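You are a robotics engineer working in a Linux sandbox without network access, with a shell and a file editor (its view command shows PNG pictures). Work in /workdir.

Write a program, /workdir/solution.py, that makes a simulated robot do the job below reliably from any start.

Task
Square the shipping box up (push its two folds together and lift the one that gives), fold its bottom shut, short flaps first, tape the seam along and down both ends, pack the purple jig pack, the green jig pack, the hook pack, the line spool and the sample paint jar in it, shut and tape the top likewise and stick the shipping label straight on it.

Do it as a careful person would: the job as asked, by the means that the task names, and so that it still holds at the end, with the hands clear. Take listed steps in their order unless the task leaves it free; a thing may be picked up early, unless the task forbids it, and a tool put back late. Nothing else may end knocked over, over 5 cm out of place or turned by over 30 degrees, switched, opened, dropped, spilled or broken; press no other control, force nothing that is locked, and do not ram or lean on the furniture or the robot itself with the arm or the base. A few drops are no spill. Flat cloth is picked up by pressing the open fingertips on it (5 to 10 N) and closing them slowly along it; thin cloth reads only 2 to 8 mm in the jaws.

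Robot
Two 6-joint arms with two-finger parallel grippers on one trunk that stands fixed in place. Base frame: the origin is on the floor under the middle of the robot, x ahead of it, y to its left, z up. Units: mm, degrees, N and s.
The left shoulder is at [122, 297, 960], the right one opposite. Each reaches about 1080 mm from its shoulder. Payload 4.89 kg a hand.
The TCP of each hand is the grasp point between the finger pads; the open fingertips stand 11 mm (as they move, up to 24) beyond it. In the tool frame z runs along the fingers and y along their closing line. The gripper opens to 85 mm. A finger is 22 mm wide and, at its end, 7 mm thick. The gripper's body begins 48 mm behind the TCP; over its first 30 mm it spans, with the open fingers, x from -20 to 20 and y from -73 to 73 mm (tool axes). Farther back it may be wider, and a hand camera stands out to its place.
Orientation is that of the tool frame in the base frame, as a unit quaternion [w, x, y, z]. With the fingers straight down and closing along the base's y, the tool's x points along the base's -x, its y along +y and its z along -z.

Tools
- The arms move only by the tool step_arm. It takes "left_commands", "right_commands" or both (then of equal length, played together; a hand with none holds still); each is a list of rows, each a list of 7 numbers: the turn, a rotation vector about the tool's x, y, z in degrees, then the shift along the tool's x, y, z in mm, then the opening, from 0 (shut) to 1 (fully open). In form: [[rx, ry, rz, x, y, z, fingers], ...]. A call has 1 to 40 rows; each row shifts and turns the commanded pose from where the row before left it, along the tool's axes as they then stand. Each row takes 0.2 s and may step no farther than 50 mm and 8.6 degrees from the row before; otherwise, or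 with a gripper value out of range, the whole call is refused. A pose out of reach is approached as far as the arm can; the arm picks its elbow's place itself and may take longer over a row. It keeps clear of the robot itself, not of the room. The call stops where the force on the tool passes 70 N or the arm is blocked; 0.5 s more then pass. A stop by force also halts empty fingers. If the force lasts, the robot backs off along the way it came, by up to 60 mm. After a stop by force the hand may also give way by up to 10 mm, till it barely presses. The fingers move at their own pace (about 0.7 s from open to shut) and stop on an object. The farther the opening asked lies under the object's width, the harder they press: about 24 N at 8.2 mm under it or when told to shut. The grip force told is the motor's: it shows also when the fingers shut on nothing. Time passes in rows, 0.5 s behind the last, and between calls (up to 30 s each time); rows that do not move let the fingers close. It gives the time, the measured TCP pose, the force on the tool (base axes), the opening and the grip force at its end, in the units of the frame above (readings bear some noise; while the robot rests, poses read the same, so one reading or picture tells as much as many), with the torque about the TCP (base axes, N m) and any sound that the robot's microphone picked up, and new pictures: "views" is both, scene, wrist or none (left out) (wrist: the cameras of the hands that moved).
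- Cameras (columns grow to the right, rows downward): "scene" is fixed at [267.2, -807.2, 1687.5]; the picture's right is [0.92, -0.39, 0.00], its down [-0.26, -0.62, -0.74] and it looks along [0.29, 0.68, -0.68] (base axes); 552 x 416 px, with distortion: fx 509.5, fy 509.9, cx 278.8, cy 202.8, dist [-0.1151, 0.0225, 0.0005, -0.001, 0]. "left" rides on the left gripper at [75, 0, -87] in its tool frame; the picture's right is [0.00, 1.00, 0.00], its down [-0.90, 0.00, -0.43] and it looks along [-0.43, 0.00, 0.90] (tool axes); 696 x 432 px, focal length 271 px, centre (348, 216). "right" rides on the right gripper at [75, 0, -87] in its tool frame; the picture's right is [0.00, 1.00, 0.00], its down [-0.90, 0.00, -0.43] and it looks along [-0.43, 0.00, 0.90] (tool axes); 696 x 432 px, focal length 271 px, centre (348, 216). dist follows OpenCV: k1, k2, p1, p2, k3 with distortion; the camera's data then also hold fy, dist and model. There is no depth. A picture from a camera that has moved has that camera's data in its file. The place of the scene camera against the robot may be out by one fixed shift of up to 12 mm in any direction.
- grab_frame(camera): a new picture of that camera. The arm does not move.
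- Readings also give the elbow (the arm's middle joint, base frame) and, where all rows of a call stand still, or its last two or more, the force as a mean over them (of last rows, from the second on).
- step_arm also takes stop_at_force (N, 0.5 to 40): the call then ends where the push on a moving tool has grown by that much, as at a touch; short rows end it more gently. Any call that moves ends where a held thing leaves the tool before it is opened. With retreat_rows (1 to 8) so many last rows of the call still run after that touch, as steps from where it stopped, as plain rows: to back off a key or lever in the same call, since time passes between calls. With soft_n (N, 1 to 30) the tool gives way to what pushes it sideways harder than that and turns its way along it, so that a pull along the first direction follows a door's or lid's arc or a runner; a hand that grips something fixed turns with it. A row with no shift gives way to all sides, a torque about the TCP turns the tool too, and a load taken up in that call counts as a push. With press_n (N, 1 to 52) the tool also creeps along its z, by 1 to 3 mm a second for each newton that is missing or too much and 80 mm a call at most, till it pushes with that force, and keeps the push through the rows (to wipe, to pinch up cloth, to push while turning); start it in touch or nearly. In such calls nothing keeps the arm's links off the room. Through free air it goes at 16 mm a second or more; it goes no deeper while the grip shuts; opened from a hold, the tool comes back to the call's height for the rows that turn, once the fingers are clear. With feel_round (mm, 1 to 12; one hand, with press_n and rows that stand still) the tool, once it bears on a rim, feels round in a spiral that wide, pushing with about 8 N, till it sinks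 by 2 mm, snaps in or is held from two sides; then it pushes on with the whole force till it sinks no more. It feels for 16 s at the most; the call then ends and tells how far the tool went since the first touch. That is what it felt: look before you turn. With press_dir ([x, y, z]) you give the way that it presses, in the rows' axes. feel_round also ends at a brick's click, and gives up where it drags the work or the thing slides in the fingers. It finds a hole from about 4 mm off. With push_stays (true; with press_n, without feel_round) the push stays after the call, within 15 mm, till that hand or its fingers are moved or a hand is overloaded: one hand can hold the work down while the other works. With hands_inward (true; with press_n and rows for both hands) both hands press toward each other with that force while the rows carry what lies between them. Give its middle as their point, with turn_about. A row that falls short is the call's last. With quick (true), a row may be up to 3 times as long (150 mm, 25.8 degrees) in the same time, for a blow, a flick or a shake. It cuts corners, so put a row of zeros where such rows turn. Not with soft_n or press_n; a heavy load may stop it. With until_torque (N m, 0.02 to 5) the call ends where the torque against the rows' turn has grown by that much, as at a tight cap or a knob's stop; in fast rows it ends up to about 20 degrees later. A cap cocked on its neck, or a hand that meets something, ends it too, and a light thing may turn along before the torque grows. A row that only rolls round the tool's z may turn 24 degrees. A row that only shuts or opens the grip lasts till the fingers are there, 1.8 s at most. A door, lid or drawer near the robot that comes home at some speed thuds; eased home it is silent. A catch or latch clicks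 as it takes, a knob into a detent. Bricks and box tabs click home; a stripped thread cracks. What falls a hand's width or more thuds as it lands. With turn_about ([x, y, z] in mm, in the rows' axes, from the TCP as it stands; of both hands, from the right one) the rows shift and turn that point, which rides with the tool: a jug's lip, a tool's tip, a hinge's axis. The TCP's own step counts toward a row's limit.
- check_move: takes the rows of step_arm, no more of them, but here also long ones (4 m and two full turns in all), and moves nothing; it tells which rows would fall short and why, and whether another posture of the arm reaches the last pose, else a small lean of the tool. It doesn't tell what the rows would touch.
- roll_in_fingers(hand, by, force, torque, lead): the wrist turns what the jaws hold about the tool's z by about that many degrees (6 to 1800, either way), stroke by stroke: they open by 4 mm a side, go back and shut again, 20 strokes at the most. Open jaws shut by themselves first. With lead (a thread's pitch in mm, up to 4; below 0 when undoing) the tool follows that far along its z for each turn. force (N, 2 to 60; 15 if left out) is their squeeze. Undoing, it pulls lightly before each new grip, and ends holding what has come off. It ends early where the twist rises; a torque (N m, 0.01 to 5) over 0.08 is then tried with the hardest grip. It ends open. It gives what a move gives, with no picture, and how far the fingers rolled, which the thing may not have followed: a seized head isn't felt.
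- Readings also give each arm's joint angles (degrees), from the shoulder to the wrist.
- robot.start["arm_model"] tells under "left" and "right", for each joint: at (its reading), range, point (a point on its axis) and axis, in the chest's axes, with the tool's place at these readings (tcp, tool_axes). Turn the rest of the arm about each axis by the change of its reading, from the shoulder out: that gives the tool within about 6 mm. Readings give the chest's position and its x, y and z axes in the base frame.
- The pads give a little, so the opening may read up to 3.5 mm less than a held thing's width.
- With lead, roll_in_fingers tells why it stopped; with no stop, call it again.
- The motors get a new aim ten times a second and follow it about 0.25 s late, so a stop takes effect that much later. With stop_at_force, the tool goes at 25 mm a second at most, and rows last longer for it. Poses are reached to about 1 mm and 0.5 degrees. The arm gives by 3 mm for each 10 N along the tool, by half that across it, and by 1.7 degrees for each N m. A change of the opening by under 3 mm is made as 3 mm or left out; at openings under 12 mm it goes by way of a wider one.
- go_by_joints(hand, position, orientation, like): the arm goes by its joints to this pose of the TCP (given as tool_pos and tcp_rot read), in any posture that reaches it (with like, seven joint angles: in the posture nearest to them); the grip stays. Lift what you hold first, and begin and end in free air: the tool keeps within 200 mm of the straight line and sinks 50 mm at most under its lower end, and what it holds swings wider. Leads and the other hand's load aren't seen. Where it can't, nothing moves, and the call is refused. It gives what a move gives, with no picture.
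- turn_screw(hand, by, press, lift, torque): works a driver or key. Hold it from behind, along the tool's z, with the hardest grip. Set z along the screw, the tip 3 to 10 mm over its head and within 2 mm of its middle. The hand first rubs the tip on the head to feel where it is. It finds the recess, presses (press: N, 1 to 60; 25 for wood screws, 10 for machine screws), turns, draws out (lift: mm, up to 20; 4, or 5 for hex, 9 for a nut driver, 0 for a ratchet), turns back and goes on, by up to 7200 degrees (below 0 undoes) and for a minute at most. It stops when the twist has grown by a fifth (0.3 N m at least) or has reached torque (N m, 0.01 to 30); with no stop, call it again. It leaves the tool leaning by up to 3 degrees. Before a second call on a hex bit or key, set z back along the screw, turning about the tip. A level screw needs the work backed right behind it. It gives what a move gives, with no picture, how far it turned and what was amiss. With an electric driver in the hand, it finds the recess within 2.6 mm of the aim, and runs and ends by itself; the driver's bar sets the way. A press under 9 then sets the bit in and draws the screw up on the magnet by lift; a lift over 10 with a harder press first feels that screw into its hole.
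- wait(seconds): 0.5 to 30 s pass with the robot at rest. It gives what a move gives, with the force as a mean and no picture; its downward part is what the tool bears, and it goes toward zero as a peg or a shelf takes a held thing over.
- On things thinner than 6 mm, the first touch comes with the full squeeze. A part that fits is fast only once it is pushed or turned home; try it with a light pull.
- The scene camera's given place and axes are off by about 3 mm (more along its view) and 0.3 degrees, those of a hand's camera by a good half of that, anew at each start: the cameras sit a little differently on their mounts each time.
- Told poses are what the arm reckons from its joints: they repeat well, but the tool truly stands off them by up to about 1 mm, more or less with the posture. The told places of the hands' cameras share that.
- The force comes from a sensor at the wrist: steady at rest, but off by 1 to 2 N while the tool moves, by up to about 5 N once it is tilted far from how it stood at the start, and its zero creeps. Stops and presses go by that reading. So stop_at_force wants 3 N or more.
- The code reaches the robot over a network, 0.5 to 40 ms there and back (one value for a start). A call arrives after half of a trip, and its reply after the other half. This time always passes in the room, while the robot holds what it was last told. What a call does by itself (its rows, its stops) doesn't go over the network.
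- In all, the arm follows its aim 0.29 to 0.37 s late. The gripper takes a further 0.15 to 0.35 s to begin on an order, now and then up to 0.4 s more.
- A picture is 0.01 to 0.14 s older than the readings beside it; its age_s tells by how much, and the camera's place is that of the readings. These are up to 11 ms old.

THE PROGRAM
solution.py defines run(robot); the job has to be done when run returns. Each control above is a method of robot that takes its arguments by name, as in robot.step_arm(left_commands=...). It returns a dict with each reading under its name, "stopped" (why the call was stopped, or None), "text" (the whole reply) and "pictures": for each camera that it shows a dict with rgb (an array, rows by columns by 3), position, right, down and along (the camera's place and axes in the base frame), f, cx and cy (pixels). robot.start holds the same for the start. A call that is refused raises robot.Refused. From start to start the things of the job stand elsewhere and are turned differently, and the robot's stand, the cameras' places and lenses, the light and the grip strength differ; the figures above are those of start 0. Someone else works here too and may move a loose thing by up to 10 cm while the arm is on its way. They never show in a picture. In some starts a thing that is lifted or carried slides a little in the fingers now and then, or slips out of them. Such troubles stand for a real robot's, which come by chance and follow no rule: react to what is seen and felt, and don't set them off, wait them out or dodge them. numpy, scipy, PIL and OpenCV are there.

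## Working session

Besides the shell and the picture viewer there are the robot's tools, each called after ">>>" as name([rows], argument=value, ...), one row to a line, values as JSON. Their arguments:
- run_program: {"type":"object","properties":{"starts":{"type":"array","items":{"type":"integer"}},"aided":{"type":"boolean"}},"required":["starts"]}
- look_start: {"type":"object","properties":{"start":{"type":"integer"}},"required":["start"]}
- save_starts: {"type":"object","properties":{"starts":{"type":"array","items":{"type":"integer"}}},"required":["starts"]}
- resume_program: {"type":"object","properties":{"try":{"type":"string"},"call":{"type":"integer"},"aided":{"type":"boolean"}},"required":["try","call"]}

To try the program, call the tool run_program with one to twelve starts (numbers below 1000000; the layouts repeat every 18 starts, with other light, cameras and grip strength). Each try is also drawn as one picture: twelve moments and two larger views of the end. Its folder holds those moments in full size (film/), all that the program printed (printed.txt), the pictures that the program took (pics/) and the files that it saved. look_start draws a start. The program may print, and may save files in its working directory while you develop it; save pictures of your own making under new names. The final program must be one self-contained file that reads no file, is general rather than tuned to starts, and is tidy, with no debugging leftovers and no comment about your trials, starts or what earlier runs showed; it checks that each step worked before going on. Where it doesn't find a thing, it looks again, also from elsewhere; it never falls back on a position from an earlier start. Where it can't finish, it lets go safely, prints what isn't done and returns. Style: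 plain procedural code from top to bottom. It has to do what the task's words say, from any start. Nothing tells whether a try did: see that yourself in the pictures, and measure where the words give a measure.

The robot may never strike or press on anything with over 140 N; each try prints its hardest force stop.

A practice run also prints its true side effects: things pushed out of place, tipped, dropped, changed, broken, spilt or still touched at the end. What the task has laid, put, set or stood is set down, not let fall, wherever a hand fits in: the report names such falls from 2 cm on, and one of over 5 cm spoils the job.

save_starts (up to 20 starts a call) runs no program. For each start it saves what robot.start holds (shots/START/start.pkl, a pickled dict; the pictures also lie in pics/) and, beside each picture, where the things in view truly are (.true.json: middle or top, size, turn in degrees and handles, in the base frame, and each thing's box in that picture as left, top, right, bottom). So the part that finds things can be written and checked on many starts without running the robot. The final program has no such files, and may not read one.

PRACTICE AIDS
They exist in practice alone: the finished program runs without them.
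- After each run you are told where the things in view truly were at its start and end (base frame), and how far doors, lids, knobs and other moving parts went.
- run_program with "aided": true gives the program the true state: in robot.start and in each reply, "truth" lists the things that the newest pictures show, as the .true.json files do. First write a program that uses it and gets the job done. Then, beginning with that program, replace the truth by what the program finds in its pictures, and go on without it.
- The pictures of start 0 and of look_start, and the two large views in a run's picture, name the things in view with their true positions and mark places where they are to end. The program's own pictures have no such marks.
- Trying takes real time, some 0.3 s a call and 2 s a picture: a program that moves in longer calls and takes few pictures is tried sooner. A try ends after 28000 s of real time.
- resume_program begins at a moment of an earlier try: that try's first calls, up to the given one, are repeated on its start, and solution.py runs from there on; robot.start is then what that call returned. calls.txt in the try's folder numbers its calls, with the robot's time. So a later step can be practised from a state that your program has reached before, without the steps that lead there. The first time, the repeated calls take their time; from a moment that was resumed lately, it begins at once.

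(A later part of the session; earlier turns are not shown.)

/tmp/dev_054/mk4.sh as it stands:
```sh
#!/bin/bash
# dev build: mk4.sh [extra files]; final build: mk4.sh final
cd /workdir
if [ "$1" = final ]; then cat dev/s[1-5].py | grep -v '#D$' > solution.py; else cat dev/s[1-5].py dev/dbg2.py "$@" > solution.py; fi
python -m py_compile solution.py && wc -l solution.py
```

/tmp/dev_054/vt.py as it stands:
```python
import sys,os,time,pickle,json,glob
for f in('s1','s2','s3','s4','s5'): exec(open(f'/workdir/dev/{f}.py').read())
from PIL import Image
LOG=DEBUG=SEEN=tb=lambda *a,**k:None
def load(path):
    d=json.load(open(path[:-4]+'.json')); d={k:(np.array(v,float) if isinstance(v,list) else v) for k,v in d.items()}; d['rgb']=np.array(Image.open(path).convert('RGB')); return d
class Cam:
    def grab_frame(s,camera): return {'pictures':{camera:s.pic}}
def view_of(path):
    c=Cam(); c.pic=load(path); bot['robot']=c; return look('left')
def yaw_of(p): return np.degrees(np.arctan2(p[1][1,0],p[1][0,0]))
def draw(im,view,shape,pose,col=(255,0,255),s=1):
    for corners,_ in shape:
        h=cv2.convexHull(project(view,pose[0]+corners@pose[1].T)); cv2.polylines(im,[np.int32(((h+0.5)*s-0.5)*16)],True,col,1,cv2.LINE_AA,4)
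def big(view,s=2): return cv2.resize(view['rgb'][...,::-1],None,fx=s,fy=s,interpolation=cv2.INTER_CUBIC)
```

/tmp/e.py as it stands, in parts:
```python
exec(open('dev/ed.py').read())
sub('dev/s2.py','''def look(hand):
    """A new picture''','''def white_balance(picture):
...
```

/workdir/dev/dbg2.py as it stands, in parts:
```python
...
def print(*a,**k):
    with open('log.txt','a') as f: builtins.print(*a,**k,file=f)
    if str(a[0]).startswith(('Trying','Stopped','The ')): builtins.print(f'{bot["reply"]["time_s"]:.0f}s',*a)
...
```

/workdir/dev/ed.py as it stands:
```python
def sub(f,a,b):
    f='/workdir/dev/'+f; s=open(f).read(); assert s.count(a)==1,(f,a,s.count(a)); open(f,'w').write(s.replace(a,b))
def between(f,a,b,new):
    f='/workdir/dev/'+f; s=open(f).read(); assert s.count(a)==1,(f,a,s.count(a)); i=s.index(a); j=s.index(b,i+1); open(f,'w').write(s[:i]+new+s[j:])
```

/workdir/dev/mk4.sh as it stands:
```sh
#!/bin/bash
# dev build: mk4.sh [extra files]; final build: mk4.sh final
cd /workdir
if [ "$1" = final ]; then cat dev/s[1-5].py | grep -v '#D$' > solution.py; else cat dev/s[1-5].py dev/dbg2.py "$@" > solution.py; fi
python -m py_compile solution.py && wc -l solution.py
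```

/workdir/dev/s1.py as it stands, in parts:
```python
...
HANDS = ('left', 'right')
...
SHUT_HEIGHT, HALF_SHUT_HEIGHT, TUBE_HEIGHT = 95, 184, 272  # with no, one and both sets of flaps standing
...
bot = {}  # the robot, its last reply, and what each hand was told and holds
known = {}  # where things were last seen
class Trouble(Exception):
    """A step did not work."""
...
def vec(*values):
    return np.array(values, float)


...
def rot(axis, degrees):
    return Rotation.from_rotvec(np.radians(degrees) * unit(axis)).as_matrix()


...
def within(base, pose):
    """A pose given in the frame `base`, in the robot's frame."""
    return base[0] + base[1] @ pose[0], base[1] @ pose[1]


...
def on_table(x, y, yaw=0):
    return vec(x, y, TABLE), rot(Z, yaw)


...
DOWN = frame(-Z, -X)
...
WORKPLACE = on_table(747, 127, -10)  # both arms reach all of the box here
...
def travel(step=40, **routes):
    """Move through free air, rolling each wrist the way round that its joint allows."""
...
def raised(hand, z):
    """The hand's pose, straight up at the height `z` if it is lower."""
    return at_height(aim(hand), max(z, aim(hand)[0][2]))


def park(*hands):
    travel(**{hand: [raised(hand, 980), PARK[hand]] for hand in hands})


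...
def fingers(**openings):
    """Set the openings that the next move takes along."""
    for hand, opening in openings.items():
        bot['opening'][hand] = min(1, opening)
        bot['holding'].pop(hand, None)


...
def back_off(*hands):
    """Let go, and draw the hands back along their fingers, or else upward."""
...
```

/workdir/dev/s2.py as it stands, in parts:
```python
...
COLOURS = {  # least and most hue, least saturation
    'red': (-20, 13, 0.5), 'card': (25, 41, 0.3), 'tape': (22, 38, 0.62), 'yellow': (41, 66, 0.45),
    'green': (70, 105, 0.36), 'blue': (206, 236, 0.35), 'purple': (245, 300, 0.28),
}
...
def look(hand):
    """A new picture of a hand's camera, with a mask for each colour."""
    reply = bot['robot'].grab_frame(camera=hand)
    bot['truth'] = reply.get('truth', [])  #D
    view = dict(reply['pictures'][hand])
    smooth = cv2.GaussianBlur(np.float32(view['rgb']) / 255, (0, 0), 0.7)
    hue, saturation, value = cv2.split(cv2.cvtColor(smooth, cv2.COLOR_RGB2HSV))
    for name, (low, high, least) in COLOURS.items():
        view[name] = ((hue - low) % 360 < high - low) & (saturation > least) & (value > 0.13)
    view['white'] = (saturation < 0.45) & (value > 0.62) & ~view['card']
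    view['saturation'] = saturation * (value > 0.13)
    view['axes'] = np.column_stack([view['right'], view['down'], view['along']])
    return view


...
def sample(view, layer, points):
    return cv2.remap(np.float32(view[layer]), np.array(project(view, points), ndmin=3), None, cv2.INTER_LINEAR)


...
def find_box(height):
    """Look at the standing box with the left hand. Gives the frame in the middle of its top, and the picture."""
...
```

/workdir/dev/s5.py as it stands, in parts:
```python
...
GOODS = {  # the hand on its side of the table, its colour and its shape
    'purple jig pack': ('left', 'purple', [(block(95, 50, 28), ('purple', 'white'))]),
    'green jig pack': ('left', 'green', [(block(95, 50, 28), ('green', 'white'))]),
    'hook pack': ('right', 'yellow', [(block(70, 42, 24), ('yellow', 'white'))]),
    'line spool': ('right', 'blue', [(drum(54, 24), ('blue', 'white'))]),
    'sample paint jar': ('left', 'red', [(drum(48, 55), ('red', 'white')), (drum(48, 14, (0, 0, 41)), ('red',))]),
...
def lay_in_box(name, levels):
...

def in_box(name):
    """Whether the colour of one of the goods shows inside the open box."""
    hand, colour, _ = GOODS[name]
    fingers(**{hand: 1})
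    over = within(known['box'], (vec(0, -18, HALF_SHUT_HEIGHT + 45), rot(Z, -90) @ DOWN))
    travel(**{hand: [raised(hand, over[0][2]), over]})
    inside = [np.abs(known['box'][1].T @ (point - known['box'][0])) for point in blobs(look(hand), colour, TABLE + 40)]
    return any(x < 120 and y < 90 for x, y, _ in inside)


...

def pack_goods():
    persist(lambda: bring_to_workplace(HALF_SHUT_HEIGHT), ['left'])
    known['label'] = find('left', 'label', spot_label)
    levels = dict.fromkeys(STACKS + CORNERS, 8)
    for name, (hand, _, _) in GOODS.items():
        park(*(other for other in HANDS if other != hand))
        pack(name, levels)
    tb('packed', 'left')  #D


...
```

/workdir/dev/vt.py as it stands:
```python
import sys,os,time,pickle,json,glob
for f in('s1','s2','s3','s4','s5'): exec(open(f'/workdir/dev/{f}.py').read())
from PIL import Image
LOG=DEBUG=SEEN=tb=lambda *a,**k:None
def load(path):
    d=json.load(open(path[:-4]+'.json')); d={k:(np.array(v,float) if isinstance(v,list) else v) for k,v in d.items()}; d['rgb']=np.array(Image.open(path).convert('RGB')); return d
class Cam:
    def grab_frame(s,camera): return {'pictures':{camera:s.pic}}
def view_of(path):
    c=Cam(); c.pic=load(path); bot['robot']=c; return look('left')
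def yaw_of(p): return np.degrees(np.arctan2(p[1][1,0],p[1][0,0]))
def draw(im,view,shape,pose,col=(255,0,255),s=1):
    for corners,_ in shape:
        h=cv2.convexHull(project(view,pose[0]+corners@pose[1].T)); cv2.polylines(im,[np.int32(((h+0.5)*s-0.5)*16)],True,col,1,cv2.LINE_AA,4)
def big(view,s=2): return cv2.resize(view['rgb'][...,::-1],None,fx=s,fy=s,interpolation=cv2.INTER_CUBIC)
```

```bash
cd /workdir; cat dev/ed.py; sed -i "s#sub('dev/#sub('#" /tmp/e.py; python /tmp/e.py && time python dev/vreg.py 1,1,1 1.04,0.97,1 0.96,1.04,1 1,1,0.8
```

```text
def sub(f,a,b):
    f='/workdir/dev/'+f; s=open(f).read(); assert s.count(a)==1,(f,a,s.count(a)); open(f,'w').write(s.replace(a,b))
def between(f,a,b,new):
    f='/workdir/dev/'+f; s=open(f).read(); assert s.count(a)==1,(f,a,s.count(a)); i=s.index(a); j=s.index(b,i+1); open(f,'w').write(s[:i]+new+s[j:])
1,1,1 nt jar 0.54/0.63 e1 n0 | inside95 0.39/0.71 e3 n0 | inside184 0.43/0.65 e4 n0 | inside272 0.51/0.52 e2 n0 | pe gun 0.42/0.52 e2 n0 | g pack 0.67/0.76 e1 n0 | k pack 0.65/0.76 e5 n0 | ng box 0.50/0.59 e3 n0 | spool 0.68/0.82 e1 n0 | g pack 0.55/0.75 e1 n0 | label 0.55/0.82 e1 n0 | labelB 0.45/0.54 e1 n0
1.04,0.97,1 nt jar 0.55/0.63 e1 n0 | inside95 0.39/0.71 e3 n0 | inside184 0.44/0.66 e5 n0 | inside272 0.51/0.53 e2 n0 | pe gun 0.47/0.53 e1 n0 | g pack 0.64/0.75 e1 n0 | k pack 0.62/0.71 e5 n0 | ng box 0.47/0.55 e4 n0 | spool 0.62/0.84 e1 n0 | g pack 0.53/0.73 e1 n0 | label 0.54/0.81 e1 n0 | labelB 0.49/0.63 e2 n0
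0.96,1.04,1 nt jar 0.50/0.62 e1 n0 | inside95 0.39/0.69 e2 n0 | inside184 0.44/0.61 e4 n0 | inside272 0.45/0.48 e3 n0 | pe gun 0.37/0.49 e1 n0 | g pack 0.71/0.78 e1 n0 | k pack 0.66/0.79 e5 n0 | ng box 0.54/0.61 e6 n1 | spool 0.72/0.77 e1 n0 | g pack 0.58/0.77 e1 n0 | label 0.55/0.82 e1 n0 | labelB 0.45/0.51 e1 n0
1,1,0.8 nt jar 0.53/0.63 e1 n0 | inside95 0.39/0.71 e2 n0 | inside184 0.43/0.64 e4 n0 | inside272 0.51/0.52 e1 n0 | pe gun 0.42/0.52 e2 n0 | g pack 0.58/0.74 e1 n0 | k pack 0.65/0.76 e5 n0 | ng box 0.50/0.59 e3 n0 | spool 0.67/0.81 e1 n0 | g pack 0.53/0.71 e1 n0 | label 0.29/0.83 e3 n0 | labelB 0.45/0.63 e2 n0
real	2m55.973s
user	5m32.179s
sys	0m9.096s
```

```bash
cd /workdir; for t in 0.54 0.58; do echo tape $t; ONLY=gun PRE="COLOURS['tape']=(22,38,$t)" python dev/vreg.py 1,1,1 1.04,0.97,1 0.96,1.04,1; done; for t in 0.28; do echo blue $t; ONLY=spool PRE="COLOURS['blue']=(206,240,$t)" python dev/vreg.py 1,1,1 1.04,0.97,1 0.96,1.04,1; done;  for t in "(23,42,0.26)"; do echo card $t; ONLY="inside,box,label" PRE="COLOURS['card']=$t" python dev/vreg.py 1,1,1 1.04,0.97,1 0.96,1.04,1; done
cat > /tmp/a.py <<'E'
exec(open('/workdir/dev/vt.py').read())
C=pickle.load(open('/workdir/dev/cases.pkl','rb'))
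o={}
for d,name,p,score,x,y,yaw,h in C:
    if 'label' not in name: continue
    v=view_of(p); rgb=np.float32(v['rgb']*bot['gains']['left']/255); v['val']=rgb.max(2)
    pose=on_table(x,y,yaw); z=95 if y<300 else 75
    ring=lambda a,b:pose[0]+np.array([(s*a,t*b,z) for s in np.linspace(-1,1,9) for t in(-1,1)]+[(s*a,t*b,z) for t in np.linspace(-1,1,7) for s in(-1,1)])@pose[1].T
    o.setdefault(d[-3:],[]).append(f"{np.median(sample(v,'val',ring(61,42))):.2f}/{np.percentile(sample(v,'val',ring(70,51)),80):.2f}")
for k in o: print(k,o[k])
E
python /tmp/a.py
```

```text
tape 0.54
1,1,1 pe gun 0.45/0.53 e2 n0
1.04,0.97,1 pe gun 0.47/0.54 e1 n0
0.96,1.04,1 pe gun 0.40/0.51 e2 n0
tape 0.58
1,1,1 pe gun 0.43/0.53 e2 n0
1.04,0.97,1 pe gun 0.47/0.53 e1 n0
0.96,1.04,1 pe gun 0.38/0.50 e2 n0
blue 0.28
1,1,1 spool 0.72/0.75 e1 n0
1.04,0.97,1 spool 0.69/0.80 e1 n0
0.96,1.04,1 spool 0.64/0.70 e1 n0
card (23,42,0.26)
1,1,1 inside95 0.36/0.71 e2 n0 | inside184 0.40/0.65 e5 n0 | inside272 0.51/0.53 e2 n0 | ng box 0.48/0.57 e3 n0 | label 0.55/0.82 e1 n0 | labelB 0.48/0.61 e2 n0
1.04,0.97,1 inside95 0.36/0.71 e3 n0 | inside184 0.40/0.65 e4 n0 | inside272 0.49/0.52 e2 n0 | ng box 0.46/0.54 e4 n0 | label 0.54/0.81 e1 n0 | labelB 0.55/0.68 e2 n0
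0.96,1.04,1 inside95 0.37/0.70 e2 n0 | inside184 0.41/0.64 e4 n0 | inside272 0.50/0.52 e2 n0 | ng box 0.52/0.61 e2 n0 | label 0.55/0.82 e1 n0 | labelB 0.45/0.55 e1 n0
t11 ['0.94/0.31', '0.89/0.28', '0.93/0.32', '0.98/0.73']
t14 ['0.81/0.25', '0.78/0.24', '0.75/0.24', '0.78/0.55']
rt3 ['1.00/0.37', '1.00/0.35', '0.95/0.33', '1.00/0.76']
rt9 ['0.83/0.25', '0.88/0.27', '0.83/0.27', '0.97/0.70']
199 ['1.02/0.37', '0.95/0.32', '1.01/0.36', '0.97/0.78']
200 ['0.95/0.31', '0.96/0.32', '0.95/0.32', '1.01/0.77']
204 ['0.84/0.25', '0.91/0.27', '0.84/0.27', '0.99/0.73']
205 ['0.90/0.28', '0.95/0.29', '0.91/0.30', '1.00/0.69']
208 ['0.94/0.30', '0.95/0.31', '0.88/0.28', '1.00/0.75']
214 ['0.94/0.29', '0.92/0.28', '0.87/0.31', '0.99/0.67']
```

```bash
cd /workdir; cat > /tmp/a.py <<'E'
exec(open('/workdir/dev/vt.py').read())
np.set_printoptions(precision=2,suppress=True,linewidth=220)
D=[]
for p in sorted(glob.glob('/workdir/shots/*/pics/*_left.png')+glob.glob('/workdir/shots/*/pics/*_right.png')):
    v=view_of(p); rgb=np.float32(v['rgb']*bot['gains']['left']/255)
    h,s,val=cv2.split(cv2.cvtColor(cv2.GaussianBlur(rgb,(0,0),0.7),cv2.COLOR_RGB2HSV))
    t=(h>90)&(h<170)&(s<0.4)&(s>0.1)&(val>0.25)
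    D.append((np.median(val[v['card']&(val>0.4)]),np.median(val[t]),np.percentile(val[t],90),np.median(s[t]),np.percentile(val,99.7),p[15:-4]))
A=np.array([d[:5] for d in D]); print(np.percentile(A,[0,5,25,50,75,95,100],axis=0))
for d in D:
    if d[5].startswith(('14/','3/','11/')): print(np.array(d[:5]),d[5])
E
python /tmp/a.py
```

```text
[[0.52 0.36 0.4  0.14 0.65]
 [0.57 0.38 0.44 0.15 0.81]
 [0.63 0.43 0.49 0.15 0.89]
 [0.67 0.46 0.52 0.16 0.96]
 [0.72 0.5  0.56 0.17 1.  ]
 [0.78 0.56 0.62 0.17 1.03]
 [0.87 0.61 0.68 0.18 1.05]]
[0.68 0.45 0.54 0.15 0.99] 11/pics/000_left
[0.68 0.49 0.54 0.17 0.88] 11/pics/000_right
[0.54 0.39 0.45 0.14 0.79] 14/pics/000_left
[0.66 0.47 0.52 0.17 0.92] 14/pics/000_right
[0.7  0.45 0.57 0.15 1.  ] 3/pics/000_left
[0.66 0.46 0.5  0.17 0.98] 3/pics/000_right
```

```bash
cd /workdir; cat > /tmp/a.py <<'E'
exec(open('/workdir/dev/vt.py').read())
np.set_printoptions(precision=2,suppress=True,linewidth=220)
D=[]
for p in sorted(glob.glob('/workdir/shots/*/pics/*_left.png')+glob.glob('/workdir/shots/*/pics/*_right.png')):
    v=view_of(p); rgb=np.float32(v['rgb']*bot['gains']['left']/255)
    h,s,val=cv2.split(cv2.cvtColor(cv2.GaussianBlur(rgb,(0,0),0.7),cv2.COLOR_RGB2HSV))
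    t=(h>90)&(h<170)&(s<0.4)&(s>0.1)&(val>0.25)
    D.append((np.median(val[t]),val.mean(),np.median(val),np.percentile(val,75),np.percentile(val,90)))
A=np.array(D); print(np.corrcoef(A.T)[0],np.percentile(A[:,1],[0,50,100]),(A[:,0]/A[:,1]).std()/(A[:,0]/A[:,1]).mean(),A[:,0].std()/A[:,0].mean())
for d in sorted(glob.glob('/workdir/runs/06[4-5]*'))[:4]:
    for h in 'left','right':
        A=np.array([np.float32(Image.open(p).convert('RGB')).max(2).mean()/255 for p in sorted(glob.glob(d+f'/pics/*_{h}.png'))]); print(d[-8:],h[0],np.percentile(A,[0,25,50,75,100]),A[0])
E
python /tmp/a.py; python dev/vreg.py 1,1,1.25
```

```text
[1.   0.78 0.49 0.72 0.88] [0.26 0.34 0.46] 0.07238476 0.11106682
_start11 l [0.3  0.36 0.39 0.4  0.57] 0.38560522
_start11 r [0.33 0.38 0.43 0.45 0.58] 0.3800541
_start14 l [0.2  0.26 0.28 0.31 0.43] 0.27891567
_start14 r [0.29 0.32 0.36 0.4  0.45] 0.3436825
4_start3 l [0.31 0.37 0.41 0.44 0.56] 0.3854264
4_start3 r [0.3  0.33 0.36 0.41 0.46] 0.32873636
4_start9 l [0.3  0.35 0.38 0.42 0.53] 0.3445513
4_start9 r [0.32 0.35 0.38 0.4  0.45] 0.35504737
1,1,1.25 nt jar 0.58/0.67 e1 n0 | inside95 0.39/0.71 e3 n0 | inside184 0.43/0.66 e4 n0 | inside272 0.51/0.51 e1 n0 | pe gun 0.42/0.52 e2 n0 | g pack 0.66/0.79 e1 n0 | k pack 0.65/0.76 e5 n0 | ng box 0.50/0.59 e3 n0 | spool 0.71/0.81 e1 n0 | g pack 0.55/0.73 e1 n0 | label 0.49/0.69 e3 n0 | labelB 0.35/0.50 e3 n0
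```

```bash
cd /workdir; cat > /tmp/e.py <<'E'
exec(open('dev/ed.py').read())
sub('s2.py',"'card': (25, 41, 0.3), 'tape': (22, 38, 0.62)","'card': (24, 41, 0.28), 'tape': (22, 38, 0.56)")
sub('s2.py',"'blue': (206, 236, 0.35)","'blue': (206, 238, 0.31)")
sub('s2.py',"(value > 0.62)","(value > 0.58)")
between('s5.py','def in_box(name):','def pack_goods():','''def shows_in_box(view, colour):
    """How many square millimetres of a colour show inside the open box."""
    view['patches'] = cv2.erode(np.uint8(view[colour]), np.ones((3, 3)))  # without the fringes between other colours
    spots = np.array([(x, y, 60) for x in range(-114, 115, 2) for y in range(-84, 85, 2)])
    return 4 * sample(view, 'patches', known['box'][0] + spots @ known['box'][1].T).sum()


def in_box(name):
    hand, colour, _ = GOODS[name]
    fingers(**{hand: 1})
    over = within(known['box'], (vec(0, -18, HALF_SHUT_HEIGHT + 45), rot(Z, -90) @ DOWN))
    travel(**{hand: [raised(hand, over[0][2]), over]})
    area = shows_in_box(look(hand), colour)
    LOG(f'area {area:.0f}\\n')  #D
    return area > 90


def pack(name, levels):
    hand = GOODS[name][0]
    for _ in range(5):
        try:
            lay_in_box(name, levels)
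            why = f'the {name} is not to be seen in the box'
        except Trouble as trouble:
            why = trouble
            back_off(hand)
        if in_box(name):
            return
        print(f'Trying again, as {why}.')
        park(*HANDS)
        find_box(HALF_SHUT_HEIGHT)
        park('left')
    raise Trouble(f'the {name} could not be put in the box')


''')
E
python /tmp/e.py; cat > /tmp/a.py <<'E'
exec(open('/workdir/dev/vt.py').read())
known['box']=WORKPLACE
for d in sorted(glob.glob('/workdir/runs/06[4-5]*')):
    o=[]
    for j in sorted(glob.glob(d+'/pics/*.json')):
        c=json.load(open(j))
        if 'position' in c and abs(c['position'][2]-1056)<8 and 690<c['position'][0]<820 and 130<c['position'][1]<240: o.append(j[:-5]+'.png')
    print(d[-8:],end=' ')
    for p in o[:5]:
        v=view_of(p)
        print([int(shows_in_box(v,c)) for c in ('purple','green','yellow','blue','red')],end=' ')
    print()
E
python /tmp/a.py;  python dev/vreg.py 1,1,1 1.04,0.97,1.15 0.96,1.04,0.87
```

```text
_start11 [714, 0, 0, 0, 0] [739, 667, 2, 0, 0] [149, 603, 2730, 0, 0] [157, 494, 2799, 306, 0] [192, 513, 2279, 374, 1762] 
_start14 [642, 0, 0, 0, 0] [725, 610, 0, 0, 0] [629, 312, 1938, 0, 0] [565, 340, 1830, 566, 0] [573, 317, 1613, 570, 1731] 
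4_start3 [595, 0, 0, 0, 0] [590, 684, 0, 0, 0] [269, 673, 2383, 0, 0] [295, 566, 2309, 383, 0] [331, 570, 1397, 491, 1718] 
4_start9 [698, 0, 0, 0, 0] [806, 585, 0, 0, 0] [175, 701, 2635, 0, 0] [163, 570, 2687, 382, 0] [132, 516, 2761, 465, 1802] 
start199 [613, 0, 0, 0, 0] [676, 660, 1, 0, 0] [727, 771, 0, 0, 0] [691, 596, 0, 337, 0] [669, 507, 0, 292, 1723] 
start200 [650, 0, 0, 0, 0] [662, 592, 0, 0, 0] [651, 200, 2407, 0, 0] [510, 334, 2158, 556, 0] [504, 202, 2272, 535, 1737] 
start204 [660, 0, 0, 0, 0] [606, 583, 0, 0, 0] [134, 694, 2702, 0, 0] [135, 549, 2732, 361, 0] [124, 536, 2777, 353, 1781] 
start205 [560, 0, 0, 0, 0] [693, 659, 0, 0, 0] [701, 267, 1970, 0, 0] [524, 259, 1885, 585, 0] [540, 313, 1592, 551, 1763] 
start208 [682, 0, 0, 0, 0] [714, 654, 0, 0, 0] [223, 731, 2755, 0, 0] [224, 624, 2714, 322, 0] [169, 645, 2559, 417, 1742] 
start214 [687, 0, 0, 0, 0] [674, 693, 2, 0, 0] [631, 293, 1793, 0, 0] [563, 394, 1750, 580, 0] [575, 402, 1778, 613, 1824] 
1,1,1 nt jar 0.55/0.64 e1 n0 | inside95 0.38/0.71 e3 n0 | inside184 0.42/0.65 e4 n0 | inside272 0.52/0.52 e1 n0 | pe gun 0.44/0.53 e2 n0 | g pack 0.71/0.77 e1 n0 | k pack 0.65/0.76 e5 n0 | ng box 0.49/0.59 e2 n0 | spool 0.71/0.78 e1 n0 | g pack 0.55/0.76 e1 n0 | label 0.54/0.80 e1 n0 | labelB 0.45/0.58 e1 n0
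1.04,0.97,1.15 nt jar 0.60/0.67 e1 n0 | inside95 0.38/0.71 e3 n0 | inside184 0.41/0.65 e5 n0 | inside272 0.50/0.53 e2 n0 | pe gun 0.47/0.54 e1 n0 | g pack 0.71/0.79 e1 n0 | k pack 0.62/0.71 e5 n0 | ng box 0.47/0.55 e4 n0 | spool 0.70/0.82 e1 n0 | g pack 0.53/0.71 e1 n0 | label 0.48/0.67 e4 n0 | labelB 0.49/0.65 e2 n0
0.96,1.04,0.87 nt jar 0.49/0.62 e1 n0 | inside95 0.38/0.69 e2 n0 | inside184 0.43/0.62 e4 n0 | inside272 0.48/0.50 e2 n0 | pe gun 0.39/0.51 e2 n0 | g pack 0.67/0.77 e1 n0 | k pack 0.66/0.79 e5 n0 | ng box 0.54/0.62 e2 n0 | spool 0.68/0.72 e1 n0 | g pack 0.57/0.77 e1 n0 | label 0.57/0.84 e1 n0 | labelB 0.46/0.58 e1 n0
```

```bash
cd /workdir; sed -i '1i\\' dev/s2.py; dev/mk4.sh final; python -m pyflakes solution.py 2>&1 | head; python -m pycodestyle --max-line-length=130 solution.py 2>&1 | head; awk 'length>125{print FILENAME":"FNR": "length}' solution.py; grep -n "LOG\|tb(\|SEEN\|HUB\|KEEP\|lab(\|DEBUG\|SKIP\|truth\|RESUMED" solution.py; python - <<'E'
import ast,builtins
src=open('/workdir/solution.py').read(); t=ast.parse(src)
loads={n.id for n in ast.walk(t) if isinstance(n,ast.Name) and isinstance(n.ctx,ast.Load)}
for n in t.body:
    if isinstance(n,ast.FunctionDef):
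        if n.name not in loads: print('unused fn',n.name)
        st={x.id for x in ast.walk(n) if isinstance(x,ast.Name) and isinstance(x.ctx,ast.Store)}|{a.arg for f in ast.walk(n) if isinstance(f,ast.FunctionDef) for a in f.args.args}
        ld={x.id for x in ast.walk(n) if isinstance(x,ast.Name) and isinstance(x.ctx,ast.Load)}
        if st-ld-{'_'}: print(n.name,'unused',st-ld-{'_'})
    elif isinstance(n,ast.Assign):
        for x in ast.walk(n):
            if isinstance(x,ast.Name) and isinstance(x.ctx,ast.Store) and x.id not in loads: print('unused',x.id)
E
cat dev/sim2.py | head -100
```

```text
1171 solution.py
python3.13: No module named pyflakes
python3.13: No module named pycodestyle
solution.py:394: 126
solution.py:885: 129
unused fn run
import sys,re
exec(open('/workdir/dev/fake.py').read())
src=''.join(open(f'/workdir/dev/s{i}.py').read() for i in range(1,6))
src=src.replace('squeeze(fold) < 15','False').replace('squeeze(box) - free < 4','False').replace('held - squeeze(goal) < 3','False')
exec(src)
LAY=pickle.load(open('/workdir/dev/layouts.pkl','rb'))
def plate(a,b,c):
    u,v=b-a,c-a; return (a+(u+v)/2,np.column_stack([unit(u),unit(v),unit(np.cross(u,v))])),V(np.linalg.norm(u)/2,np.linalg.norm(v)/2,2)
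def standing(box,h,short=0,long=0,hollow=False):
    top=shifted(box,h*Z); W=lambda p:top[0]+top[1]@p
    o=[((box[0]+V(0,0,h/2-2),box[1]),V(124,94,h/2-2))]
    if hollow: o=[(within(box,(V(s*122,0,h/2),np.eye(3))),V(2,94,h/2)) for s in(1,-1)]+[(within(box,(V(0,s*92,h/2),np.eye(3))),V(124,2,h/2)) for s in(1,-1)]
    for s in(1,-1):
        o.append(plate(*[W(on_flap(s*X,short,r_,al,0)) for r_,al in((0,-88),(0,88),(86,-88))]))
        o.append(plate(*[W(on_flap(s*Y,long,r_,al,0)) for r_,al in((0,-120),(0,120),(90,-120))]))
    return o
def lying(th):
    up=184*V(0,-cos(th),sin(th)); a=LYING[0]+V(-136,4,3); L=272*X; b=a-244*Y
    return [plate(a,a+L,a+up),plate(b,b+L,b+up),plate(a+up,a+up+L,b+up)]
def gunpts():
    P=[seg(V(-153,-16,0),V(-45,-16,0),14)]+[seg(V(39+36*np.cos(a),9+36*np.sin(a),-8),V(39+36*np.cos(a),9+36*np.sin(a),8),18) for a in np.arange(0,6.28,0.5)]+[seg(V(90,-30,w),V(142.5,-51.5,w),11) for w in(-18,0,18)]+[seg(V(90,0,w),V(131,-25,w),6) for w in(-22,0,22)]
    P=np.vstack(P); P[:,:3]+=V(-39,-9,29)
    return place(relative(GUN_GRIP,(V(0,0,0),np.eye(3))),P)
LOG=DEBUG=SEEN=KEEP=lambda *a,**k:None
lab=lambda tag:tb(tag)
class Mask:
    def __getitem__(s,k): return np.ones(20,bool)
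def look(hand): r.t+=0.3; return {'saturation':np.float32(np.eye(5)),'white':np.zeros((5,5))}
def spot_box(*a): return True
def project(view,p):
    o=np.zeros((*p.shape[:-1],2),np.float32); o[1:,...,0]=2; return o
def match(view,shape,guess,*a): return 0.9,guess
def spot_flat_box(view,guess=None,span=0):
    x,y,a=L['flat']; f=on_table(x,y,a); return shifted(f,f[1]@(-210*Y))
def spot_gun(view):
    x,y,a=L['gun']; g=on_table(x,y,a); return shifted(g,g[1]@vec(39,9,0))
def slide_aside(hand,thing,size,side):
    print('slide',S['k'],side.round()); p=thing[0]-28*unit(side*(X+Y)); L[S['k']]=(p[0],p[1],L[S['k']][2])
def spot_good(view,name):
    k=S['k']=[k for k in L if k in name][0]; return on_table(*L[k]),np.ptp(GOODS[name][2][0][0],axis=0)
def spot_label(view): x,y,a=L['label']; return on_table(x,y,a+90)
def blobs(view,c,z): return [known['box'][0]]
def heard(s): return 9
def press(hand,way,n,free,k): nudge(hand,way*2); return 2
def pinch(hand,what,width=4,opening=0):
    grip(**{hand:width/85})
    if 'gun' in what: r.extra['right']=gunpts()
    r.carry=what
_f=fingers
def fingers(**o):
    _f(**o)
    for h in o: r.extra.pop(h,None)
def HUB(t): tb('hub '+t)
def loose():
    f=on_table(*L['label'][:2],L['label'][2]+90)
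    return [(shifted(f,74*Z),V(65,46,1)),(shifted(f,f[1]@V(18,0,37)),V(59,60,37)),((V(1040,170,900),rot(Y,25)),V(2,200,170))]
def tb(tag,*a):
    J=S['job']; W=WORKPLACE; h=184 if J<3 else 95
    ob={'open':lambda:lying(40),'gripped':lambda:[],'stands':lambda:standing(STANDING,184),'folding':lambda:standing(STANDING,184,100),'creased':lambda:standing(STANDING,184,81),
     'taken':lambda:[],'pre':lambda:standing(W,h,90),'held':lambda:standing(W,h,90),'gripA':lambda:standing(W,h,90,80),'flat':lambda:standing(W,h,90,90),'squeeze':lambda:[],'over':lambda:standing(W,95,0,0,True)}
    if tag in ob: r.obst=ob[tag]()+loose()
    S['tag']=tag
def SKIP(n):
    S['job']=n; S['tag']=''; S['t'].append(round(r.t))
    if n==5: r.obst=standing(WORKPLACE,95)+loose()
    if n==7: r.obst=standing(WORKPLACE,95,90,90)
    return False
LIM=dict(goods=6,DL=3,DR=3,aa=66,ah=40,hh=15,q5=15,q3=5,q6=3,q4=5,tab=-3,ob=8,self=-26,body=20)
class F2(Fake):
    def state(s):
        d,k=Fake.state(s)
        if S['job']<4:
            G=[(shifted(on_table(*L[n]),z/2*Z),V(a/2,b/2,z/2)) for n,(a,b,z) in dict(purple=(95,50,28),green=(95,50,28),hook=(70,42,24),spool=(50,50,24),jar=(46,46,55)).items()]
            for h in s.T:
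                P=place(s.T[h],np.vstack([hand_pts(s.op[h])]+([s.extra[h]] if h in s.extra else []))); d['goods'+h[0]]=min(boxdist(P,*g) for g in G)
        return d,k
    def step_arm(s,**k):
        n0=len(s.log); rep=Fake.step_arm(s,**k); f=sys._getframe(1)
        while f.f_code.co_name in('move','go','travel','nudge','grip','park','both','<lambda>','find','press'): f=f.f_back
        where=f'{S["job"]}:{f.f_code.co_name}:{src.splitlines()[f.f_lineno-1].strip()[:50]}'
        for n in s.log[-1]:
            v=min(d[n] for d in s.log[n0:] if n in d)
            if v<LIM.get(n,LIM.get(n[:-1])): BAD.setdefault(where,{}).setdefault(n,{}); BAD[where][n][s.num]=min(BAD[where][n].get(s.num,999),round(v))
        return rep
BAD={}
for num in (list(map(int,sys.argv[1:])) or range(18)):
    r=F2(num,False); r.num=num; L=LAY[num]; S={'t':[]}; known.clear(); r.obst=loose(); run(r); print(num,S['t'],round(r.t),r.n)
for w,d in BAD.items():
    if w.split(":")[1] in("lay","brace_box","crease_short_flaps") or "go('right', [roller" in w: d={n:v for n,v in d.items() if not n.startswith("ob")}
    if not d: continue
    print(w)
    for n,v in d.items(): print('     ',n,v if len(v)<7 else f'{len(v)}x min {min(v.values())}@{min(v,key=v.get)} max {max(v.values())}')
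```

```bash
cd /workdir; dev/mk4.sh
```

```text
1287 solution.py
```

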